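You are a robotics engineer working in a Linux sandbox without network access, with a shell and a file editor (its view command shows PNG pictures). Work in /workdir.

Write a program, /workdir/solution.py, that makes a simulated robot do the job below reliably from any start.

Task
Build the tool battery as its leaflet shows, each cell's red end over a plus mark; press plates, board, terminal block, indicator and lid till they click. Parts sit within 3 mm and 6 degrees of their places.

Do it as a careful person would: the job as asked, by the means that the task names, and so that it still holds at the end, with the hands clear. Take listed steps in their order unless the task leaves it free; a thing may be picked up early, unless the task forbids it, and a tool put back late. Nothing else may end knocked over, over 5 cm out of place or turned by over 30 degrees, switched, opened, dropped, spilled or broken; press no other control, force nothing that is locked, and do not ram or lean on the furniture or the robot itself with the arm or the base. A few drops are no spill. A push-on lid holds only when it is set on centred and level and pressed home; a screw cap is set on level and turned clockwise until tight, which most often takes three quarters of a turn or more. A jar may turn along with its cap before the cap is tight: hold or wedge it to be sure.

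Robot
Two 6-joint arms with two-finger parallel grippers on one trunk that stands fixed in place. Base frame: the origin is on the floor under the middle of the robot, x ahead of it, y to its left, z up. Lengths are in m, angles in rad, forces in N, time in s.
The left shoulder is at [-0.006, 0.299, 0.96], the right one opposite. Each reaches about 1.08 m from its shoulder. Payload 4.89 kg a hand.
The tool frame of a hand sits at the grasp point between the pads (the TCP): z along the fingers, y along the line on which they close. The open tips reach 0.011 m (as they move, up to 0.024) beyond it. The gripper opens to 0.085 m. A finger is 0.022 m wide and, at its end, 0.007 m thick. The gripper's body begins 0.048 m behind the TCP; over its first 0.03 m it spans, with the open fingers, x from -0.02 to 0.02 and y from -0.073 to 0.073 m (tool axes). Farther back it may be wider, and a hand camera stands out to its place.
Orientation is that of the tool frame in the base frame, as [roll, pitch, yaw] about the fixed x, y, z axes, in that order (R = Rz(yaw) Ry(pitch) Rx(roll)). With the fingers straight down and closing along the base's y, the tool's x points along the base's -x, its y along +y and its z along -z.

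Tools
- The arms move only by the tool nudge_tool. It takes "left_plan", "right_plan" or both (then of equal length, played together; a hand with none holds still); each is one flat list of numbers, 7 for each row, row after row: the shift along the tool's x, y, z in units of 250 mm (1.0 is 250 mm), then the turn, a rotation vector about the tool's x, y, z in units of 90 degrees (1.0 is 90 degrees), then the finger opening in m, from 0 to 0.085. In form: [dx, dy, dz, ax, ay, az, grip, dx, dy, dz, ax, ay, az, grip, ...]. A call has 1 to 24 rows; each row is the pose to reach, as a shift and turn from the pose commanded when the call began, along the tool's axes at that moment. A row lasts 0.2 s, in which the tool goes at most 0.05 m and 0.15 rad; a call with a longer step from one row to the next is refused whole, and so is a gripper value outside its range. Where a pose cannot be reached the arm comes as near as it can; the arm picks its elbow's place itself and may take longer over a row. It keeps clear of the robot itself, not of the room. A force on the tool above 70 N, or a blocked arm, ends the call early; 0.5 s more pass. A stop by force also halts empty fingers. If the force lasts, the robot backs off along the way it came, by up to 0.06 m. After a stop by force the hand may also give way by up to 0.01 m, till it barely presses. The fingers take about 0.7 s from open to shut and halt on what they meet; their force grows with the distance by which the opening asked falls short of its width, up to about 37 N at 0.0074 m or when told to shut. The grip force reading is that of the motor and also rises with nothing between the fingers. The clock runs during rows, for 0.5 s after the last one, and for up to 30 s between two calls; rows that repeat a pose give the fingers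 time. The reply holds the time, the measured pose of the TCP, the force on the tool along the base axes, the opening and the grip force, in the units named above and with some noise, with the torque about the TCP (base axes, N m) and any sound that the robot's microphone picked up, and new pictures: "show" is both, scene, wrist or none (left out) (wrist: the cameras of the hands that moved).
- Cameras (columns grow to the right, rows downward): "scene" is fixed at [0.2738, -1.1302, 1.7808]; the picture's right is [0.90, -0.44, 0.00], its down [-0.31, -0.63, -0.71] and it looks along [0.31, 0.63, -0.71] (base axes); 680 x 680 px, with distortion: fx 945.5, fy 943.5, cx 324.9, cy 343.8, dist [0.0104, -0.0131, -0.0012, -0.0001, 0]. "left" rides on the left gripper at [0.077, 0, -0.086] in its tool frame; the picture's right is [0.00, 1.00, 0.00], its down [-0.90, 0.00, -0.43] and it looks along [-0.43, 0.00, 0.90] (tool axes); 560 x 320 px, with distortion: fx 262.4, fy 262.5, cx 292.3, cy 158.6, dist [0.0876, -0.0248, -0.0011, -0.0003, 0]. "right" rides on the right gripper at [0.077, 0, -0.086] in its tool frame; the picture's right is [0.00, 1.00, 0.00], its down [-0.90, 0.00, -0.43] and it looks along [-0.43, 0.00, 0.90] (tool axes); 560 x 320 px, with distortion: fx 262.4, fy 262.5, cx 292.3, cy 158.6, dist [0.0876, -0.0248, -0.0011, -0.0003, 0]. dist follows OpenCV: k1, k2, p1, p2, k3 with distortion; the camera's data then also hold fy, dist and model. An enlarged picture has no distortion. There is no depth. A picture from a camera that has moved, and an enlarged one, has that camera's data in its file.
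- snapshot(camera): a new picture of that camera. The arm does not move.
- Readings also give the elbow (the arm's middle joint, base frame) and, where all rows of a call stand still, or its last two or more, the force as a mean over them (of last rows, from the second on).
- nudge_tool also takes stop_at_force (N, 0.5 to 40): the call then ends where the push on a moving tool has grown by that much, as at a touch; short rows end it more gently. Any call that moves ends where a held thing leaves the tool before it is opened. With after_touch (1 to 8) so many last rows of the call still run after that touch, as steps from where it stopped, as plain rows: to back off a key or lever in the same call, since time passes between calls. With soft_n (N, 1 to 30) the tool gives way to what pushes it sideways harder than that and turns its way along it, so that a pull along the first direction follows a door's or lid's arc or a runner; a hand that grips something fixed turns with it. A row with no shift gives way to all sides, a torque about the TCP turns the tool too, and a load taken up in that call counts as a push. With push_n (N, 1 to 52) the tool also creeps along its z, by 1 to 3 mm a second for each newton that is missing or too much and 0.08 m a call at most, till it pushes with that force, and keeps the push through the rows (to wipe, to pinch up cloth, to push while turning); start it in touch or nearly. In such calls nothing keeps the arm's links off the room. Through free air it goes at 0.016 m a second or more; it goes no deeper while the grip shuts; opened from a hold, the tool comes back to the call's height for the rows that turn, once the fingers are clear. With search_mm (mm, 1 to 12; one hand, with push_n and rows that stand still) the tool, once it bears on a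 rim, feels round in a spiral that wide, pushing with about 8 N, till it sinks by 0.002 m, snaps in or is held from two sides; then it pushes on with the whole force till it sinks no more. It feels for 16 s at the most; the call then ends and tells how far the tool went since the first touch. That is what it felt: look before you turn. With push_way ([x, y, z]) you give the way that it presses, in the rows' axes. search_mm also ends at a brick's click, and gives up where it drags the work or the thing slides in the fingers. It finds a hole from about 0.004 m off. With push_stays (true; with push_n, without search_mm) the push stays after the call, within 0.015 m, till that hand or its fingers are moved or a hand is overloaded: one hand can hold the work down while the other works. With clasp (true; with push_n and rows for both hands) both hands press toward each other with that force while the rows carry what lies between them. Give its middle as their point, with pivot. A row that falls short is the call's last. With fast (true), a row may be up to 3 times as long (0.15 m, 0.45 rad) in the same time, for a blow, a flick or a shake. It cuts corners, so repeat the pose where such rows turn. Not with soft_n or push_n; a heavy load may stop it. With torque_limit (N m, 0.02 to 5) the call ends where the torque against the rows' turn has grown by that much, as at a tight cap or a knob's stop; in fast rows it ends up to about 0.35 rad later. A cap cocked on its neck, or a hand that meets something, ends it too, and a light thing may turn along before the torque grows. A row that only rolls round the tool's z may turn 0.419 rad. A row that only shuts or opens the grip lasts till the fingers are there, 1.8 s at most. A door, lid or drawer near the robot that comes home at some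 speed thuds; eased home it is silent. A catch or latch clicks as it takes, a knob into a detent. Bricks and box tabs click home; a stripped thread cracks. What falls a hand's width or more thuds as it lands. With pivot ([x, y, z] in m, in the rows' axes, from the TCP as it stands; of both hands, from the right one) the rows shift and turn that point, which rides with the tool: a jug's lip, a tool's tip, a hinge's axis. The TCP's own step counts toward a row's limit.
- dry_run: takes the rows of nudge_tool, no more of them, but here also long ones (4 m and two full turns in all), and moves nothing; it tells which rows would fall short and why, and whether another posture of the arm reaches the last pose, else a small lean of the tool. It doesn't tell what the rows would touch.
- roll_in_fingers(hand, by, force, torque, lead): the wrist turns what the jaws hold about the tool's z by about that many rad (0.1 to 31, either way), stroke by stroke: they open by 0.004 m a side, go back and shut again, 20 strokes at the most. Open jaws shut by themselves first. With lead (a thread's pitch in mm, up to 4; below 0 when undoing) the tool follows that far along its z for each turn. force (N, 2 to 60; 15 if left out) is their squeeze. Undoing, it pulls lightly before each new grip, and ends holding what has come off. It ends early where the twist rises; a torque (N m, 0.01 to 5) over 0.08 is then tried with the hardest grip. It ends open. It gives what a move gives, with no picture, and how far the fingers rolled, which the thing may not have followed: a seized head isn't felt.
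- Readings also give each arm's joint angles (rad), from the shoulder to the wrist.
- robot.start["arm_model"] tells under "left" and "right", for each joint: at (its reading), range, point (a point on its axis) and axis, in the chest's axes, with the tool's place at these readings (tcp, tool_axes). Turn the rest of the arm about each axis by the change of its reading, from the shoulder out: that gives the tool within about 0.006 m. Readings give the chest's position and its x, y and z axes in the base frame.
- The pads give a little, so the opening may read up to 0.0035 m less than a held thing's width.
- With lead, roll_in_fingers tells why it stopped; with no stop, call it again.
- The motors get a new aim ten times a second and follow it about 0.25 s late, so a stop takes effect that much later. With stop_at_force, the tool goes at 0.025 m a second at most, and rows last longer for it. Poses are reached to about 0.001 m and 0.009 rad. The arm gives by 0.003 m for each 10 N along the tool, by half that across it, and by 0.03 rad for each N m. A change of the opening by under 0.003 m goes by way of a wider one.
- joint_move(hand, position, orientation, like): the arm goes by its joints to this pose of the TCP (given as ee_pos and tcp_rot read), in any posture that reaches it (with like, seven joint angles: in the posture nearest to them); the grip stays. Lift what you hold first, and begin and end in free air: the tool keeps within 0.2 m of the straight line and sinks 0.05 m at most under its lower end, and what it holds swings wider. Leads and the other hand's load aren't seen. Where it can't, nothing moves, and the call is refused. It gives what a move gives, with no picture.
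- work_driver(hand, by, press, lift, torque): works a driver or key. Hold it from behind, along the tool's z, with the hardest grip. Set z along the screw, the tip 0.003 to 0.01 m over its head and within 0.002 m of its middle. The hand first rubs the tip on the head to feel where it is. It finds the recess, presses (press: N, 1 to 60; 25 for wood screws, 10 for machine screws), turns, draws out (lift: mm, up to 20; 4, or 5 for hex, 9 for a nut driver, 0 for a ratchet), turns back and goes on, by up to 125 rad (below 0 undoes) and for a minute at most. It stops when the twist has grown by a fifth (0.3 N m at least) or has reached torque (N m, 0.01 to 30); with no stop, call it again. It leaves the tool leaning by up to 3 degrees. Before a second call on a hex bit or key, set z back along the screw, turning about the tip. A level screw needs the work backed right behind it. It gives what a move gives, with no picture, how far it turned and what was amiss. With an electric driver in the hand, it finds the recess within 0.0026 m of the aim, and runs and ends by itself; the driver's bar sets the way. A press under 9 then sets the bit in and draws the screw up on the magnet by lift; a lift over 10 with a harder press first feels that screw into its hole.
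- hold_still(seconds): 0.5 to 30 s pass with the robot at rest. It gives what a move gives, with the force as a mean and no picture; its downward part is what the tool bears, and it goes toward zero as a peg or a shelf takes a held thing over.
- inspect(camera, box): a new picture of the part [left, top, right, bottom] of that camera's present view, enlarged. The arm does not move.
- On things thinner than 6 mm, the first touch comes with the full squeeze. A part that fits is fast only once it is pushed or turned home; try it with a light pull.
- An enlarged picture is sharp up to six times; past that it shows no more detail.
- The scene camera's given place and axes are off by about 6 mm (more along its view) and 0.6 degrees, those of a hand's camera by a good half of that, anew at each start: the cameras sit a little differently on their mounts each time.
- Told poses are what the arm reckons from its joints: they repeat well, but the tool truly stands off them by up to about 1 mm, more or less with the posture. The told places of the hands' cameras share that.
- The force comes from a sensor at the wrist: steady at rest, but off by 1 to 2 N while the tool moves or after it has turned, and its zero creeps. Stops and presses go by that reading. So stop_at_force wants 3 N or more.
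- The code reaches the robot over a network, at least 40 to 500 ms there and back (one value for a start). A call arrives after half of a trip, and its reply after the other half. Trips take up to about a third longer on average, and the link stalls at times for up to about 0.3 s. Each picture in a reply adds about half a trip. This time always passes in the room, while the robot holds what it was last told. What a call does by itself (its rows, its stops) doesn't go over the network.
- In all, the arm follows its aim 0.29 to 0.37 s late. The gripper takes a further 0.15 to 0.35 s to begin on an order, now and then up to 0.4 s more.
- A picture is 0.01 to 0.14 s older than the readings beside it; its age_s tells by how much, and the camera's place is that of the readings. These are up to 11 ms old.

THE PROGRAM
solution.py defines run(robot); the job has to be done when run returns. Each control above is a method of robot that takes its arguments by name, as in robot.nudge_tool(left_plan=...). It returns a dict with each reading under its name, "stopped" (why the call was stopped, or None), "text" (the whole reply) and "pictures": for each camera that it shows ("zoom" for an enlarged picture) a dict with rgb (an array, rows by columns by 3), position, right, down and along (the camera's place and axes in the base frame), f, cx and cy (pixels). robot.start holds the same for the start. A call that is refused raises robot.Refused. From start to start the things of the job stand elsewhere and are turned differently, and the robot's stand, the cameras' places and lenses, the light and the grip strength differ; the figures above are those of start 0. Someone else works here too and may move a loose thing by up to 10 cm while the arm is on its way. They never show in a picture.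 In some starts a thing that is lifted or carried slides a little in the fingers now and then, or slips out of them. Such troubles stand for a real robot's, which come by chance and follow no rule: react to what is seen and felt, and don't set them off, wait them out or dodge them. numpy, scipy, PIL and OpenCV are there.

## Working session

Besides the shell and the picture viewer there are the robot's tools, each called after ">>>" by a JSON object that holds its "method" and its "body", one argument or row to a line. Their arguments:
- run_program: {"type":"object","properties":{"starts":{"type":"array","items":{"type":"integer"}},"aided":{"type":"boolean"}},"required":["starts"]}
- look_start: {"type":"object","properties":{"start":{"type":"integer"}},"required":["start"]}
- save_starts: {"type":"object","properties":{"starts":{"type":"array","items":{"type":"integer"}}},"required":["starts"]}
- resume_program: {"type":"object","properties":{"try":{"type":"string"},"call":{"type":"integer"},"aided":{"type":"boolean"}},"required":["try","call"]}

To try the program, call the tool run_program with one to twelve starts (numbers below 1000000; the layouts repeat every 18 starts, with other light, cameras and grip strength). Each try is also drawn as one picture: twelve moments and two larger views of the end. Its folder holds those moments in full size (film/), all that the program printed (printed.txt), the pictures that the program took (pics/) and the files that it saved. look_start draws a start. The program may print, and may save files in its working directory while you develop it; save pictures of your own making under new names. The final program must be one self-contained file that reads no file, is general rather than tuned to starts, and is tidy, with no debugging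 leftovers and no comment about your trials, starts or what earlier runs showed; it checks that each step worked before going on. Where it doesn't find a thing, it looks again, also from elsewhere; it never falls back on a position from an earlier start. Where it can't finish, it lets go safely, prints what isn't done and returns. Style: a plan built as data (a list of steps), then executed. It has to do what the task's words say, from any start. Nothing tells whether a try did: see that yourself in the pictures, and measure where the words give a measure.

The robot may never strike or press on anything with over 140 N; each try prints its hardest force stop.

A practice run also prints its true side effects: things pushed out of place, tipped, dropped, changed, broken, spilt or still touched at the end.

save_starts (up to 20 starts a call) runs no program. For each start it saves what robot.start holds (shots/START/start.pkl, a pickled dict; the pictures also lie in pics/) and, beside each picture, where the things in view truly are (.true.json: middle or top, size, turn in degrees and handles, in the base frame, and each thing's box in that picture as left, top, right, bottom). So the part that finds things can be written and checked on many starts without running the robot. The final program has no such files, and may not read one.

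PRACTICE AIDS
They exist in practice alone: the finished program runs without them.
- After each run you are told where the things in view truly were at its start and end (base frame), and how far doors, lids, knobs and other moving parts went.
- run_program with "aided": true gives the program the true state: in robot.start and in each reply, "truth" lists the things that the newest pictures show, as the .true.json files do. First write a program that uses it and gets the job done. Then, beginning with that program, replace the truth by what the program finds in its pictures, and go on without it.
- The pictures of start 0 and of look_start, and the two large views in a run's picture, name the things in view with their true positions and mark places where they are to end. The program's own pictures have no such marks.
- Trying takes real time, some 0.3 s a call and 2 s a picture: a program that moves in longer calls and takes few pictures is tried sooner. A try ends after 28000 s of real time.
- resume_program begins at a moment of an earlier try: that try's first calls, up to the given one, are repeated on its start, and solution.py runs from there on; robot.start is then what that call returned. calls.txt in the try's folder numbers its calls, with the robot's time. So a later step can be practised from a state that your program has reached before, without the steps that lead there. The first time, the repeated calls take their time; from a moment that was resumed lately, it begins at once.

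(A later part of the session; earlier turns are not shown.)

>>> {"method": "run_program", "body": {
  "starts": [126,127,128,129,130,131,132,133,134,135,136,137]
}}

```text
start 126: the program ran to its end; ended at 805 s after 419 calls; force stops 0; side effects: none; picture: runs/028_start126/film.png
truly, at the start (base frame, m): black pack shell middle [0.785, -0.179, 0.751], turned -92.0 degrees; teal cell middle [0.669, 0.066, 0.755], turned -97.0 degrees; teal cell middle [0.664, 0.03, 0.755], turned -97.0 degrees; teal cell middle [0.66, -0.006, 0.755], turned -97.0 degrees; teal cell middle [0.656, -0.042, 0.755], turned -97.0 degrees; teal cell middle [0.651, -0.077, 0.755], turned -97.0 degrees; teal cell middle [0.666, -0.422, 0.755], turned -99.0 degrees; teal cell middle [0.66, -0.457, 0.755], turned -99.0 degrees; teal cell middle [0.654, -0.493, 0.755], turned -99.0 degrees; teal cell middle [0.649, -0.528, 0.755], turned -99.0 degrees; teal cell middle [0.643, -0.564, 0.755], turned -99.0 degrees; ribbed cell spacer middle [1.035, 0.062, 0.748], turned -164.0 degrees; black cell cover middle [0.786, -0.502, 0.749], turned -179.0 degrees; orange release catch middle [0.877, -0.19, 0.752], turned -125.0 degrees; red contact plate middle [0.826, -0.009, 0.765], turned -117.0 degrees; blue contact plate middle [0.862, -0.027, 0.765], turned -117.0 degrees
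truly, at the end (base frame, m): black pack shell middle [0.785, -0.178, 0.751], turned -92.0 degrees; teal cell middle [0.786, -0.155, 0.774], turned 88.0 degrees; teal cell middle [0.786, -0.133, 0.774], turned -92.0 degrees; teal cell middle [0.784, -0.2, 0.753], turned 88.0 degrees; teal cell middle [0.786, -0.156, 0.753], turned 88.0 degrees; teal cell middle [0.787, -0.134, 0.753], turned -92.0 degrees; ribbed cell spacer middle [0.785, -0.178, 0.765], turned -92.0 degrees; black cell cover middle [0.785, -0.178, 0.787], turned -92.0 degrees; orange release catch middle [0.784, -0.222, 0.799], turned -92.0 degrees; red contact plate middle [0.75, -0.177, 0.764], turned -92.0 degrees; blue contact plate middle [0.82, -0.18, 0.764], turned -92.0 degrees; blue balance board middle [0.786, -0.171, 0.794], turned -92.0 degrees; green terminal block middle [0.785, -0.193, 0.802], turned 89.0 degrees; white charge indicator middle [0.786, -0.145, 0.799], turned 89.0 degrees; grey pack lid middle [0.785, -0.178, 0.79], turned -92.0 degrees; cell rest middle [0.654, -0.493, 0.745], turned -99.0 degrees
The battery is built.
real 1374 cpu 115

start 127: the program ran to its end; ended at 768 s after 396 calls; force stops 0; side effects: none; picture: runs/028_start127/film.png
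truly, at the start (base frame, m): black pack shell middle [0.836, -0.326, 0.751], turned -71.0 degrees; teal cell middle [0.68, 0.061, 0.755], turned -96.0 degrees; teal cell middle [0.677, 0.025, 0.755], turned -96.0 degrees; teal cell middle [0.673, -0.011, 0.755], turned -96.0 degrees; teal cell middle [0.669, -0.047, 0.755], turned -96.0 degrees; teal cell middle [0.666, -0.082, 0.755], turned -96.0 degrees; teal cell middle [0.64, -0.418, 0.755], turned -77.0 degrees; teal cell middle [0.648, -0.453, 0.755], turned -77.0 degrees; teal cell middle [0.656, -0.488, 0.755], turned -77.0 degrees; teal cell middle [0.664, -0.523, 0.755], turned -77.0 degrees; teal cell middle [0.672, -0.558, 0.755], turned -77.0 degrees; ribbed cell spacer middle [0.808, 0.145, 0.748], turned 175.0 degrees; black cell cover middle [0.802, -0.479, 0.749], turned -94.0 degrees; orange release catch middle [0.93, -0.254, 0.752], turned -47.0 degrees; red contact plate middle [0.791, -0.027, 0.765], turned -115.0 degrees; blue contact plate middle [0.827, -0.044, 0.765], turned -115.0 degrees
truly, at the end (base frame, m): black pack shell middle [0.837, -0.326, 0.751], turned -71.0 degrees; teal cell middle [0.851, -0.367, 0.774], turned -71.0 degrees; teal cell middle [0.844, -0.347, 0.774], turned 109.0 degrees; teal cell middle [0.836, -0.326, 0.774], turned -71.0 degrees; teal cell middle [0.83, -0.305, 0.774], turned 109.0 degrees; teal cell middle [0.822, -0.284, 0.774], turned -71.0 degrees; ribbed cell spacer middle [0.836, -0.326, 0.765], turned 109.0 degrees; black cell cover middle [0.837, -0.326, 0.787], turned -71.0 degrees; orange release catch middle [0.851, -0.368, 0.799], turned -71.0 degrees; red contact plate middle [0.803, -0.338, 0.764], turned -71.0 degrees; blue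 contact plate middle [0.87, -0.315, 0.764], turned -71.0 degrees; blue balance board middle [0.835, -0.319, 0.794], turned -71.0 degrees; green terminal block middle [0.842, -0.34, 0.802], turned 109.0 degrees; white charge indicator middle [0.826, -0.295, 0.799], turned 109.0 degrees; grey pack lid middle [0.837, -0.326, 0.79], turned -71.0 degrees; cell rest middle [0.656, -0.488, 0.745], turned -77.0 degrees
The battery is built.
real 1322 cpu 113

start 128: the program ran to its end; ended at 861 s after 412 calls; force stops 0; side effects: none; picture: runs/028_start128/film.png
truly, at the start (base frame, m): black pack shell middle [0.86, -0.296, 0.751], turned -90.0 degrees; teal cell middle [0.698, 0.059, 0.755], turned -89.0 degrees; teal cell middle [0.699, 0.023, 0.755], turned -89.0 degrees; teal cell middle [0.699, -0.013, 0.755], turned -89.0 degrees; teal cell middle [0.7, -0.049, 0.755], turned -89.0 degrees; teal cell middle [0.7, -0.085, 0.755], turned -89.0 degrees; teal cell middle [0.687, -0.418, 0.755], turned -88.0 degrees; teal cell middle [0.688, -0.454, 0.755], turned -88.0 degrees; teal cell middle [0.69, -0.49, 0.755], turned -88.0 degrees; teal cell middle [0.692, -0.526, 0.755], turned -88.0 degrees; teal cell middle [0.693, -0.562, 0.755], turned -88.0 degrees; ribbed cell spacer middle [1.045, 0.027, 0.748], turned -17.0 degrees; black cell cover middle [0.824, -0.564, 0.749], turned -87.0 degrees; orange release catch middle [0.791, -0.397, 0.752], turned 111.0 degrees; red contact plate middle [0.833, 0.0, 0.765], turned -59.0 degrees; blue contact plate middle [0.867, 0.021, 0.765], turned -59.0 degrees
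truly, at the end (base frame, m): black pack shell middle [0.86, -0.295, 0.751], turned -90.0 degrees; black cell cover middle [0.861, -0.295, 0.787], turned -89.0 degrees; orange release catch middle [0.861, -0.34, 0.799], turned 91.0 degrees; blue contact plate middle [0.895, -0.295, 0.764], turned -89.0 degrees; blue balance board middle [0.861, -0.288, 0.794], turned -90.0 degrees; green terminal block middle [0.861, -0.31, 0.802], turned 90.0 degrees; white charge indicator middle [0.86, -0.262, 0.799], turned 90.0 degrees; grey pack lid middle [0.86, -0.295, 0.79], turned -89.0 degrees; cell rest middle [0.69, -0.49, 0.745], turned -88.0 degrees
The battery is built.
real 1405 cpu 108

start 129: the program ran to its end; ended at 766 s after 404 calls; force stops 0; side effects: none; picture: runs/028_start129/film.png
truly, at the start (base frame, m): black pack shell middle [0.872, -0.301, 0.751], turned -175.0 degrees; teal cell middle [0.646, 0.096, 0.755], turned -84.0 degrees; teal cell middle [0.65, 0.061, 0.755], turned -84.0 degrees; teal cell middle [0.654, 0.025, 0.755], turned -84.0 degrees; teal cell middle [0.658, -0.011, 0.755], turned -84.0 degrees; teal cell middle [0.661, -0.047, 0.755], turned -84.0 degrees; teal cell middle [0.666, -0.405, 0.755], turned -101.0 degrees; teal cell middle [0.659, -0.441, 0.755], turned -101.0 degrees; teal cell middle [0.653, -0.476, 0.755], turned -101.0 degrees; teal cell middle [0.646, -0.512, 0.755], turned -101.0 degrees; teal cell middle [0.639, -0.547, 0.755], turned -101.0 degrees; ribbed cell spacer middle [0.783, -0.129, 0.748], turned -44.0 degrees; black cell cover middle [0.889, -0.498, 0.749], turned 9.0 degrees; orange release catch middle [0.703, -0.261, 0.752], turned -148.0 degrees; red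 contact plate middle [0.758, 0.041, 0.765], turned -74.0 degrees; blue contact plate middle [0.797, 0.052, 0.765], turned -74.0 degrees
truly, at the end (base frame, m): black pack shell middle [0.872, -0.301, 0.751], turned -175.0 degrees; teal cell middle [0.829, -0.306, 0.774], turned -174.0 degrees; teal cell middle [0.851, -0.303, 0.774], turned 6.0 degrees; teal cell middle [0.873, -0.301, 0.774], turned -174.0 degrees; teal cell middle [0.895, -0.299, 0.774], turned 6.0 degrees; teal cell middle [0.828, -0.305, 0.753], turned -175.0 degrees; teal cell middle [0.916, -0.297, 0.753], turned -175.0 degrees; ribbed cell spacer middle [0.873, -0.301, 0.765], turned -174.0 degrees; black cell cover middle [0.873, -0.3, 0.787], turned -174.0 degrees; orange release catch middle [0.828, -0.305, 0.799], turned -175.0 degrees; red contact plate middle [0.869, -0.266, 0.764], turned -175.0 degrees; blue contact plate middle [0.875, -0.336, 0.764], turned -174.0 degrees; blue balance board middle [0.88, -0.3, 0.794], turned -174.0 degrees; green terminal block middle [0.858, -0.302, 0.802], turned -174.0 degrees; white charge indicator middle [0.906, -0.297, 0.799], turned 6.0 degrees; grey pack lid middle [0.872, -0.301, 0.79], turned -174.0 degrees
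The battery is built.
real 1345 cpu 112

start 130: the program ran to its end; ended at 882 s after 432 calls; force stops 0; side effects: none; picture: runs/028_start130/film.png
truly, at the start (base frame, m): black pack shell middle [0.891, -0.284, 0.751], turned -2.0 degrees; teal cell middle [0.695, -0.041, 0.755], turned -90.0 degrees; teal cell middle [0.695, -0.077, 0.755], turned -90.0 degrees; teal cell middle [0.695, -0.113, 0.755], turned -90.0 degrees; teal cell middle [0.695, -0.149, 0.755], turned -90.0 degrees; teal cell middle [0.695, -0.185, 0.755], turned -90.0 degrees; teal cell middle [0.693, -0.392, 0.755], turned -85.0 degrees; teal cell middle [0.696, -0.428, 0.755], turned -85.0 degrees; teal cell middle [0.7, -0.464, 0.755], turned -85.0 degrees; teal cell middle [0.703, -0.5, 0.755], turned -85.0 degrees; teal cell middle [0.706, -0.535, 0.755], turned -85.0 degrees; ribbed cell spacer middle [0.934, -0.013, 0.748], turned -87.0 degrees; black cell cover middle [0.854, -0.42, 0.749], turned -79.0 degrees; orange release catch middle [0.881, -0.191, 0.752], turned 71.0 degrees; red contact plate middle [0.795, -0.014, 0.765], turned -110.0 degrees; blue contact plate middle [0.833, -0.028, 0.765], turned -110.0 degrees
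truly, at the end (base frame, m): black pack shell middle [0.89, -0.284, 0.751], turned -3.0 degrees; teal cell middle [0.934, -0.287, 0.774], turned -3.0 degrees; teal cell middle [0.868, -0.283, 0.774], turned 177.0 degrees; teal cell middle [0.935, -0.286, 0.753], turned -2.0 degrees; teal cell middle [0.891, -0.284, 0.753], turned -2.0 degrees; teal cell middle [0.847, -0.283, 0.753], turned -2.0 degrees; ribbed cell spacer middle [0.89, -0.284, 0.765], turned -2.0 degrees; black cell cover middle [0.89, -0.283, 0.787], turned -3.0 degrees; orange release catch middle [0.935, -0.285, 0.799], turned 177.0 degrees; red contact plate middle [0.889, -0.319, 0.764], turned -3.0 degrees; blue contact plate middle [0.892, -0.249, 0.764], turned -2.0 degrees; blue balance board middle [0.883, -0.283, 0.794], turned -3.0 degrees; green terminal block middle [0.905, -0.284, 0.802], turned -2.0 degrees; white charge indicator middle [0.857, -0.282, 0.799], turned 178.0 degrees; grey pack lid middle [0.89, -0.284, 0.79], turned -3.0 degrees; cell rest middle [0.7, -0.464, 0.745], turned -85.0 degrees
indicator: what looked like the indicator is something else
The battery is built.
real 1494 cpu 185

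start 131: the program ran to its end; ended at 1114 s after 453 calls; force stops 0; side effects: none; picture: runs/028_start131/film.png
truly, at the start (base frame, m): black pack shell middle [0.84, -0.275, 0.751], turned -122.0 degrees; teal cell middle [0.702, 0.033, 0.755], turned -91.0 degrees; teal cell middle [0.701, -0.003, 0.755], turned -91.0 degrees; teal cell middle [0.701, -0.039, 0.755], turned -91.0 degrees; teal cell middle [0.701, -0.075, 0.755], turned -91.0 degrees; teal cell middle [0.7, -0.111, 0.755], turned -91.0 degrees; teal cell middle [0.735, -0.435, 0.755], turned -97.0 degrees; teal cell middle [0.73, -0.47, 0.755], turned -97.0 degrees; teal cell middle [0.726, -0.506, 0.755], turned -97.0 degrees; teal cell middle [0.722, -0.542, 0.755], turned -97.0 degrees; teal cell middle [0.718, -0.578, 0.755], turned -97.0 degrees; ribbed cell spacer middle [0.961, 0.092, 0.748], turned -136.0 degrees; black cell cover middle [0.83, -0.52, 0.749], turned -90.0 degrees; orange release catch middle [0.707, -0.319, 0.752], turned -137.0 degrees; red contact plate middle [0.821, -0.052, 0.765], turned -80.0 degrees; blue contact plate middle [0.86, -0.045, 0.765], turned -80.0 degrees
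truly, at the end (base frame, m): black pack shell middle [0.839, -0.275, 0.751], turned -122.0 degrees; teal cell middle [0.817, -0.311, 0.774], turned -122.0 degrees; teal cell middle [0.84, -0.274, 0.774], turned -122.0 degrees; teal cell middle [0.863, -0.236, 0.774], turned -122.0 degrees; teal cell middle [0.828, -0.293, 0.753], turned 58.0 degrees; teal cell middle [0.851, -0.256, 0.753], turned 58.0 degrees; ribbed cell spacer middle [0.84, -0.274, 0.765], turned -122.0 degrees; black cell cover middle [0.84, -0.274, 0.787], turned -122.0 degrees; orange release catch middle [0.816, -0.312, 0.799], turned -122.0 degrees; red contact plate middle [0.809, -0.256, 0.764], turned -122.0 degrees; blue contact plate middle [0.869, -0.293, 0.764], turned -121.0 degrees; blue balance board middle [0.844, -0.268, 0.794], turned -122.0 degrees; green terminal block middle [0.832, -0.287, 0.802], turned -122.0 degrees; white charge indicator middle [0.857, -0.246, 0.799], turned -121.0 degrees; grey pack lid middle [0.839, -0.275, 0.79], turned -122.0 degrees
lower cell 4: the held thing left the tool
upper cell 2: the held thing left the tool
The battery is built.
real 1753 cpu 199

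start 132: the program ran to its end; ended at 847 s after 434 calls; force stops 0; side effects: none; picture: runs/028_start132/film.png
truly, at the start (base frame, m): black pack shell middle [0.866, -0.278, 0.751], turned -97.0 degrees; teal cell middle [0.713, 0.009, 0.755], turned -93.0 degrees; teal cell middle [0.711, -0.027, 0.755], turned -93.0 degrees; teal cell middle [0.71, -0.063, 0.755], turned -93.0 degrees; teal cell middle [0.708, -0.099, 0.755], turned -93.0 degrees; teal cell middle [0.706, -0.135, 0.755], turned -93.0 degrees; teal cell middle [0.729, -0.4, 0.755], turned -105.0 degrees; teal cell middle [0.72, -0.434, 0.755], turned -105.0 degrees; teal cell middle [0.71, -0.469, 0.755], turned -105.0 degrees; teal cell middle [0.701, -0.504, 0.755], turned -105.0 degrees; teal cell middle [0.691, -0.539, 0.755], turned -105.0 degrees; ribbed cell spacer middle [0.925, 0.02, 0.748], turned 17.0 degrees; black cell cover middle [0.873, -0.436, 0.749], turned 101.0 degrees; orange release catch middle [0.964, -0.375, 0.752], turned -5.0 degrees; red contact plate middle [0.86, -0.143, 0.765], turned -62.0 degrees; blue contact plate middle [0.896, -0.124, 0.765], turned -62.0 degrees
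truly, at the end (base frame, m): black pack shell middle [0.867, -0.277, 0.751], turned -97.0 degrees; teal cell middle [0.861, -0.32, 0.774], turned -97.0 degrees; teal cell middle [0.864, -0.298, 0.774], turned 83.0 degrees; teal cell middle [0.869, -0.254, 0.774], turned 83.0 degrees; teal cell middle [0.864, -0.299, 0.753], turned 83.0 degrees; teal cell middle [0.869, -0.255, 0.753], turned 83.0 degrees; teal cell middle [0.873, -0.233, 0.753], turned -97.0 degrees; teal cell middle [0.867, -0.277, 0.753], turned -97.0 degrees; teal cell middle [0.861, -0.32, 0.753], turned -97.0 degrees; ribbed cell spacer middle [0.867, -0.276, 0.765], turned -97.0 degrees; black cell cover middle [0.867, -0.276, 0.787], turned -97.0 degrees; orange release catch middle [0.862, -0.321, 0.799], turned 83.0 degrees; red contact plate middle [0.832, -0.273, 0.764], turned -97.0 degrees; blue contact plate middle [0.902, -0.281, 0.764], turned -97.0 degrees; blue balance board middle [0.868, -0.269, 0.794], turned -97.0 degrees; green terminal block middle [0.865, -0.291, 0.802], turned -97.0 degrees
upper cell 3: the held thing left the tool
The battery is built.
real 1433 cpu 167

start 133: the program ran to its end; ended at 1151 s after 461 calls; force stops 0; side effects: none; picture: runs/028_start133/film.png
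truly, at the start (base frame, m): black pack shell middle [0.768, -0.198, 0.751], turned -93.0 degrees; teal cell middle [0.675, 0.085, 0.755], turned -88.0 degrees; teal cell middle [0.676, 0.049, 0.755], turned -88.0 degrees; teal cell middle [0.678, 0.013, 0.755], turned -88.0 degrees; teal cell middle [0.679, -0.023, 0.755], turned -88.0 degrees; teal cell middle [0.68, -0.059, 0.755], turned -88.0 degrees; teal cell middle [0.661, -0.412, 0.755], turned -84.0 degrees; teal cell middle [0.665, -0.448, 0.755], turned -84.0 degrees; teal cell middle [0.668, -0.484, 0.755], turned -84.0 degrees; teal cell middle [0.672, -0.519, 0.755], turned -84.0 degrees; teal cell middle [0.676, -0.555, 0.755], turned -84.0 degrees; ribbed cell spacer middle [0.912, -0.074, 0.748], turned 76.0 degrees; black cell cover middle [0.845, -0.49, 0.749], turned -60.0 degrees; orange release catch middle [0.615, -0.131, 0.752], turned 143.0 degrees; red contact plate middle [0.757, -0.025, 0.765], turned -89.0 degrees; blue contact plate middle [0.797, -0.024, 0.765], turned -89.0 degrees
truly, at the end (base frame, m): black pack shell middle [0.768, -0.197, 0.751], turned -92.0 degrees; teal cell middle [0.77, -0.174, 0.774], turned 87.0 degrees; teal cell middle [0.766, -0.241, 0.753], turned -92.0 degrees; teal cell middle [0.768, -0.197, 0.753], turned -93.0 degrees; teal cell middle [0.769, -0.175, 0.753], turned 88.0 degrees; teal cell middle [0.771, -0.153, 0.753], turned -92.0 degrees; teal cell middle [0.767, -0.219, 0.753], turned 87.0 degrees; teal cell middle [0.77, -0.153, 0.774], turned -92.0 degrees; teal cell middle [0.768, -0.196, 0.774], turned -93.0 degrees; ribbed cell spacer middle [0.769, -0.197, 0.765], turned 87.0 degrees; black cell cover middle [0.769, -0.197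, 0.787], turned -92.0 degrees; orange release catch middle [0.767, -0.242, 0.799], turned 87.0 degrees; red contact plate middle [0.733, -0.196, 0.764], turned -92.0 degrees; blue contact plate middle [0.804, -0.199, 0.764], turned -92.0 degrees; blue balance board middle [0.769, -0.19, 0.794], turned -92.0 degrees; green terminal block middle [0.768, -0.212, 0.802], turned -92.0 degrees
board: the held thing left the tool
indicator: the fingers did not get the indicator
The battery is built.
real 1863 cpu 257

start 134: the program ran to its end; ended at 769 s after 409 calls; force stops 0; side effects: none; picture: runs/028_start134/film.png
truly, at the start (base frame, m): black pack shell middle [0.763, -0.214, 0.751], turned 52.0 degrees; teal cell middle [0.669, 0.037, 0.755], turned -90.0 degrees; teal cell middle [0.669, 0.001, 0.755], turned -90.0 degrees; teal cell middle [0.669, -0.035, 0.755], turned -90.0 degrees; teal cell middle [0.669, -0.071, 0.755], turned -90.0 degrees; teal cell middle [0.669, -0.107, 0.755], turned -90.0 degrees; teal cell middle [0.646, -0.393, 0.755], turned -83.0 degrees; teal cell middle [0.65, -0.429, 0.755], turned -83.0 degrees; teal cell middle [0.655, -0.464, 0.755], turned -83.0 degrees; teal cell middle [0.659, -0.5, 0.755], turned -83.0 degrees; teal cell middle [0.663, -0.536, 0.755], turned -83.0 degrees; ribbed cell spacer middle [0.927, 0.071, 0.748], turned 12.0 degrees; black cell cover middle [0.771, -0.539, 0.749], turned -78.0 degrees; orange release catch middle [0.772, -0.361, 0.752], turned -90.0 degrees; red contact plate middle [0.749, 0.055, 0.765], turned -96.0 degrees; blue contact plate middle [0.789, 0.051, 0.765], turned -96.0 degrees
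truly, at the end (base frame, m): black pack shell middle [0.763, -0.215, 0.751], turned 52.0 degrees; teal cell middle [0.749, -0.232, 0.774], turned -128.0 degrees; teal cell middle [0.79, -0.18, 0.753], turned 51.0 degrees; teal cell middle [0.763, -0.214, 0.753], turned 52.0 degrees; teal cell middle [0.748, -0.231, 0.753], turned -128.0 degrees; teal cell middle [0.735, -0.249, 0.753], turned 52.0 degrees; teal cell middle [0.776, -0.197, 0.753], turned -128.0 degrees; ribbed cell spacer middle [0.762, -0.215, 0.765], turned 52.0 degrees; black cell cover middle [0.762, -0.215, 0.787], turned 52.0 degrees; orange release catch middle [0.79, -0.18, 0.799], turned -128.0 degrees; red contact plate middle [0.79, -0.236, 0.764], turned 51.0 degrees; blue contact plate middle [0.735, -0.193, 0.764], turned 52.0 degrees; blue balance board middle [0.758, -0.221, 0.794], turned 52.0 degrees; green terminal block middle [0.772, -0.203, 0.802], turned 52.0 degrees; white charge indicator middle [0.742, -0.241, 0.799], turned -128.0 degrees; grey pack lid middle [0.763, -0.215, 0.79], turned 52.0 degrees
The battery is built.
real 1378 cpu 110

start 135: the program ran to its end; ended at 764 s after 406 calls; force stops 0; side effects: none; picture: runs/028_start135/film.png
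truly, at the start (base frame, m): black pack shell middle [0.81, -0.32, 0.751], turned -28.0 degrees; teal cell middle [0.645, -0.014, 0.755], turned -93.0 degrees; teal cell middle [0.643, -0.05, 0.755], turned -93.0 degrees; teal cell middle [0.641, -0.086, 0.755], turned -93.0 degrees; teal cell middle [0.639, -0.122, 0.755], turned -93.0 degrees; teal cell middle [0.637, -0.158, 0.755], turned -93.0 degrees; teal cell middle [0.665, -0.433, 0.755], turned -90.0 degrees; teal cell middle [0.665, -0.469, 0.755], turned -90.0 degrees; teal cell middle [0.665, -0.505, 0.755], turned -90.0 degrees; teal cell middle [0.665, -0.541, 0.755], turned -90.0 degrees; teal cell middle [0.665, -0.577, 0.755], turned -90.0 degrees; ribbed cell spacer middle [1.043, -0.018, 0.748], turned 28.0 degrees; black cell cover middle [0.771, -0.468, 0.749], turned -84.0 degrees; orange release catch middle [0.914, -0.322, 0.752], turned 69.0 degrees; red contact plate middle [0.731, -0.036, 0.765], turned -94.0 degrees; blue contact plate middle [0.771, -0.038, 0.765], turned -94.0 degrees
truly, at the end (base frame, m): black pack shell middle [0.81, -0.321, 0.751], turned -28.0 degrees; teal cell middle [0.849, -0.341, 0.774], turned -28.0 degrees; teal cell middle [0.829, -0.331, 0.774], turned 152.0 degrees; teal cell middle [0.79, -0.31, 0.774], turned 152.0 degrees; teal cell middle [0.85, -0.341, 0.753], turned -28.0 degrees; teal cell middle [0.83, -0.33, 0.753], turned 152.0 degrees; teal cell middle [0.771, -0.3, 0.753], turned -28.0 degrees; ribbed cell spacer middle [0.81, -0.32, 0.765], turned 152.0 degrees; black cell cover middle [0.81, -0.32, 0.787], turned -28.0 degrees; orange release catch middle [0.85, -0.341, 0.799], turned 152.0 degrees; red contact plate middle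 [0.794, -0.352, 0.764], turned -28.0 degrees; blue contact plate middle [0.827, -0.289, 0.764], turned -28.0 degrees; blue balance board middle [0.804, -0.317, 0.794], turned -28.0 degrees; green terminal block middle [0.824, -0.327, 0.802], turned 153.0 degrees; white charge indicator middle [0.781, -0.305, 0.799], turned -27.0 degrees; grey pack lid middle [0.81, -0.321, 0.79], turned -28.0 degrees
The battery is built.
real 1342 cpu 111

start 136: the program ran to its end; ended at 783 s after 393 calls; force stops 0; side effects: none; picture: runs/028_start136/film.png
truly, at the start (base frame, m): black pack shell middle [0.888, -0.271, 0.751], turned 174.0 degrees; teal cell middle [0.698, 0.013, 0.755], turned -93.0 degrees; teal cell middle [0.696, -0.023, 0.755], turned -93.0 degrees; teal cell middle [0.694, -0.059, 0.755], turned -93.0 degrees; teal cell middle [0.692, -0.095, 0.755], turned -93.0 degrees; teal cell middle [0.691, -0.131, 0.755], turned -93.0 degrees; teal cell middle [0.707, -0.42, 0.755], turned -89.0 degrees; teal cell middle [0.708, -0.456, 0.755], turned -89.0 degrees; teal cell middle [0.708, -0.492, 0.755], turned -89.0 degrees; teal cell middle [0.709, -0.528, 0.755], turned -89.0 degrees; teal cell middle [0.709, -0.564, 0.755], turned -89.0 degrees; ribbed cell spacer middle [0.968, -0.073, 0.748], turned -85.0 degrees; black cell cover middle [0.842, -0.613, 0.749], turned 139.0 degrees; orange release catch middle [0.665, -0.258, 0.752], turned -167.0 degrees; red contact plate middle [0.81, -0.07, 0.765], turned -100.0 degrees; blue contact plate middle [0.85, -0.077, 0.765], turned -100.0 degrees
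truly, at the end (base frame, m): black pack shell middle [0.889, -0.271, 0.751], turned 174.0 degrees; teal cell middle [0.867, -0.27, 0.774], turned -5.0 degrees; teal cell middle [0.889, -0.271, 0.774], turned 174.0 degrees; teal cell middle [0.933, -0.275, 0.774], turned 175.0 degrees; teal cell middle [0.867, -0.269, 0.753], turned -6.0 degrees; teal cell middle [0.911, -0.274, 0.753], turned -6.0 degrees; teal cell middle [0.933, -0.276, 0.753], turned 174.0 degrees; teal cell middle [0.889, -0.271, 0.753], turned 174.0 degrees; ribbed cell spacer middle [0.889, -0.271, 0.765], turned -6.0 degrees; black cell cover middle [0.888, -0.272, 0.787], turned 174.0 degrees; orange release catch middle [0.844, -0.267, 0.799], turned -5.0 degrees; red contact plate middle [0.892, -0.236, 0.764], turned 174.0 degrees; blue contact plate middle [0.885, -0.306, 0.764], turned 174.0 degrees; blue balance board middle [0.895, -0.272, 0.794], turned 174.0 degrees; green terminal block middle [0.873, -0.27, 0.802], turned 174.0 degrees; white charge indicator middle [0.921, -0.275, 0.799], turned 174.0 degrees
The battery is built.
real 1337 cpu 105

start 137: the program ran to its end; ended at 725 s after 402 calls; force stops 0; side effects: none; picture: runs/028_start137/film.png
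truly, at the start (base frame, m): black pack shell middle [0.858, -0.352, 0.751], turned 108.0 degrees; teal cell middle [0.655, 0.002, 0.755], turned -82.0 degrees; teal cell middle [0.661, -0.033, 0.755], turned -82.0 degrees; teal cell middle [0.666, -0.069, 0.755], turned -82.0 degrees; teal cell middle [0.671, -0.104, 0.755], turned -82.0 degrees; teal cell middle [0.677, -0.14, 0.755], turned -82.0 degrees; teal cell middle [0.668, -0.457, 0.755], turned -88.0 degrees; teal cell middle [0.669, -0.493, 0.755], turned -88.0 degrees; teal cell middle [0.67, -0.529, 0.755], turned -88.0 degrees; teal cell middle [0.671, -0.565, 0.755], turned -88.0 degrees; teal cell middle [0.673, -0.601, 0.755], turned -88.0 degrees; ribbed cell spacer middle [0.928, -0.036, 0.748], turned 149.0 degrees; black cell cover middle [0.808, -0.577, 0.749], turned 102.0 degrees; orange release catch middle [0.754, -0.449, 0.752], turned 14.0 degrees; red contact plate middle [0.769, -0.085, 0.765], turned -103.0 degrees; blue contact plate middle [0.808, -0.094, 0.765], turned -103.0 degrees
truly, at the end (base frame, m): black pack shell middle [0.859, -0.352, 0.751], turned 108.0 degrees; teal cell middle [0.847, -0.311, 0.774], turned 107.0 degrees; teal cell middle [0.852, -0.333, 0.774], turned -73.0 degrees; teal cell middle [0.86, -0.354, 0.774], turned 107.0 degrees; teal cell middle [0.866, -0.374, 0.774], turned -73.0 degrees; teal cell middle [0.852, -0.332, 0.753], turned -72.0 degrees; teal cell middle [0.872, -0.395, 0.753], turned 108.0 degrees; teal cell middle [0.865, -0.373, 0.753], turned -73.0 degrees; teal cell middle [0.859, -0.352, 0.753], turned 107.0 degrees; ribbed cell spacer middle [0.859, -0.353, 0.765], turned 107.0 degrees; black cell cover middle [0.859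, -0.353, 0.787], turned 107.0 degrees; orange release catch middle [0.845, -0.31, 0.799], turned 107.0 degrees; red contact plate middle [0.893, -0.342, 0.764], turned 107.0 degrees; blue contact plate middle [0.825, -0.363, 0.764], turned 108.0 degrees; blue balance board middle [0.861, -0.36, 0.794], turned 107.0 degrees; green terminal block middle [0.855, -0.339, 0.802], turned 108.0 degrees
The battery is built.
real 1306 cpu 113
```

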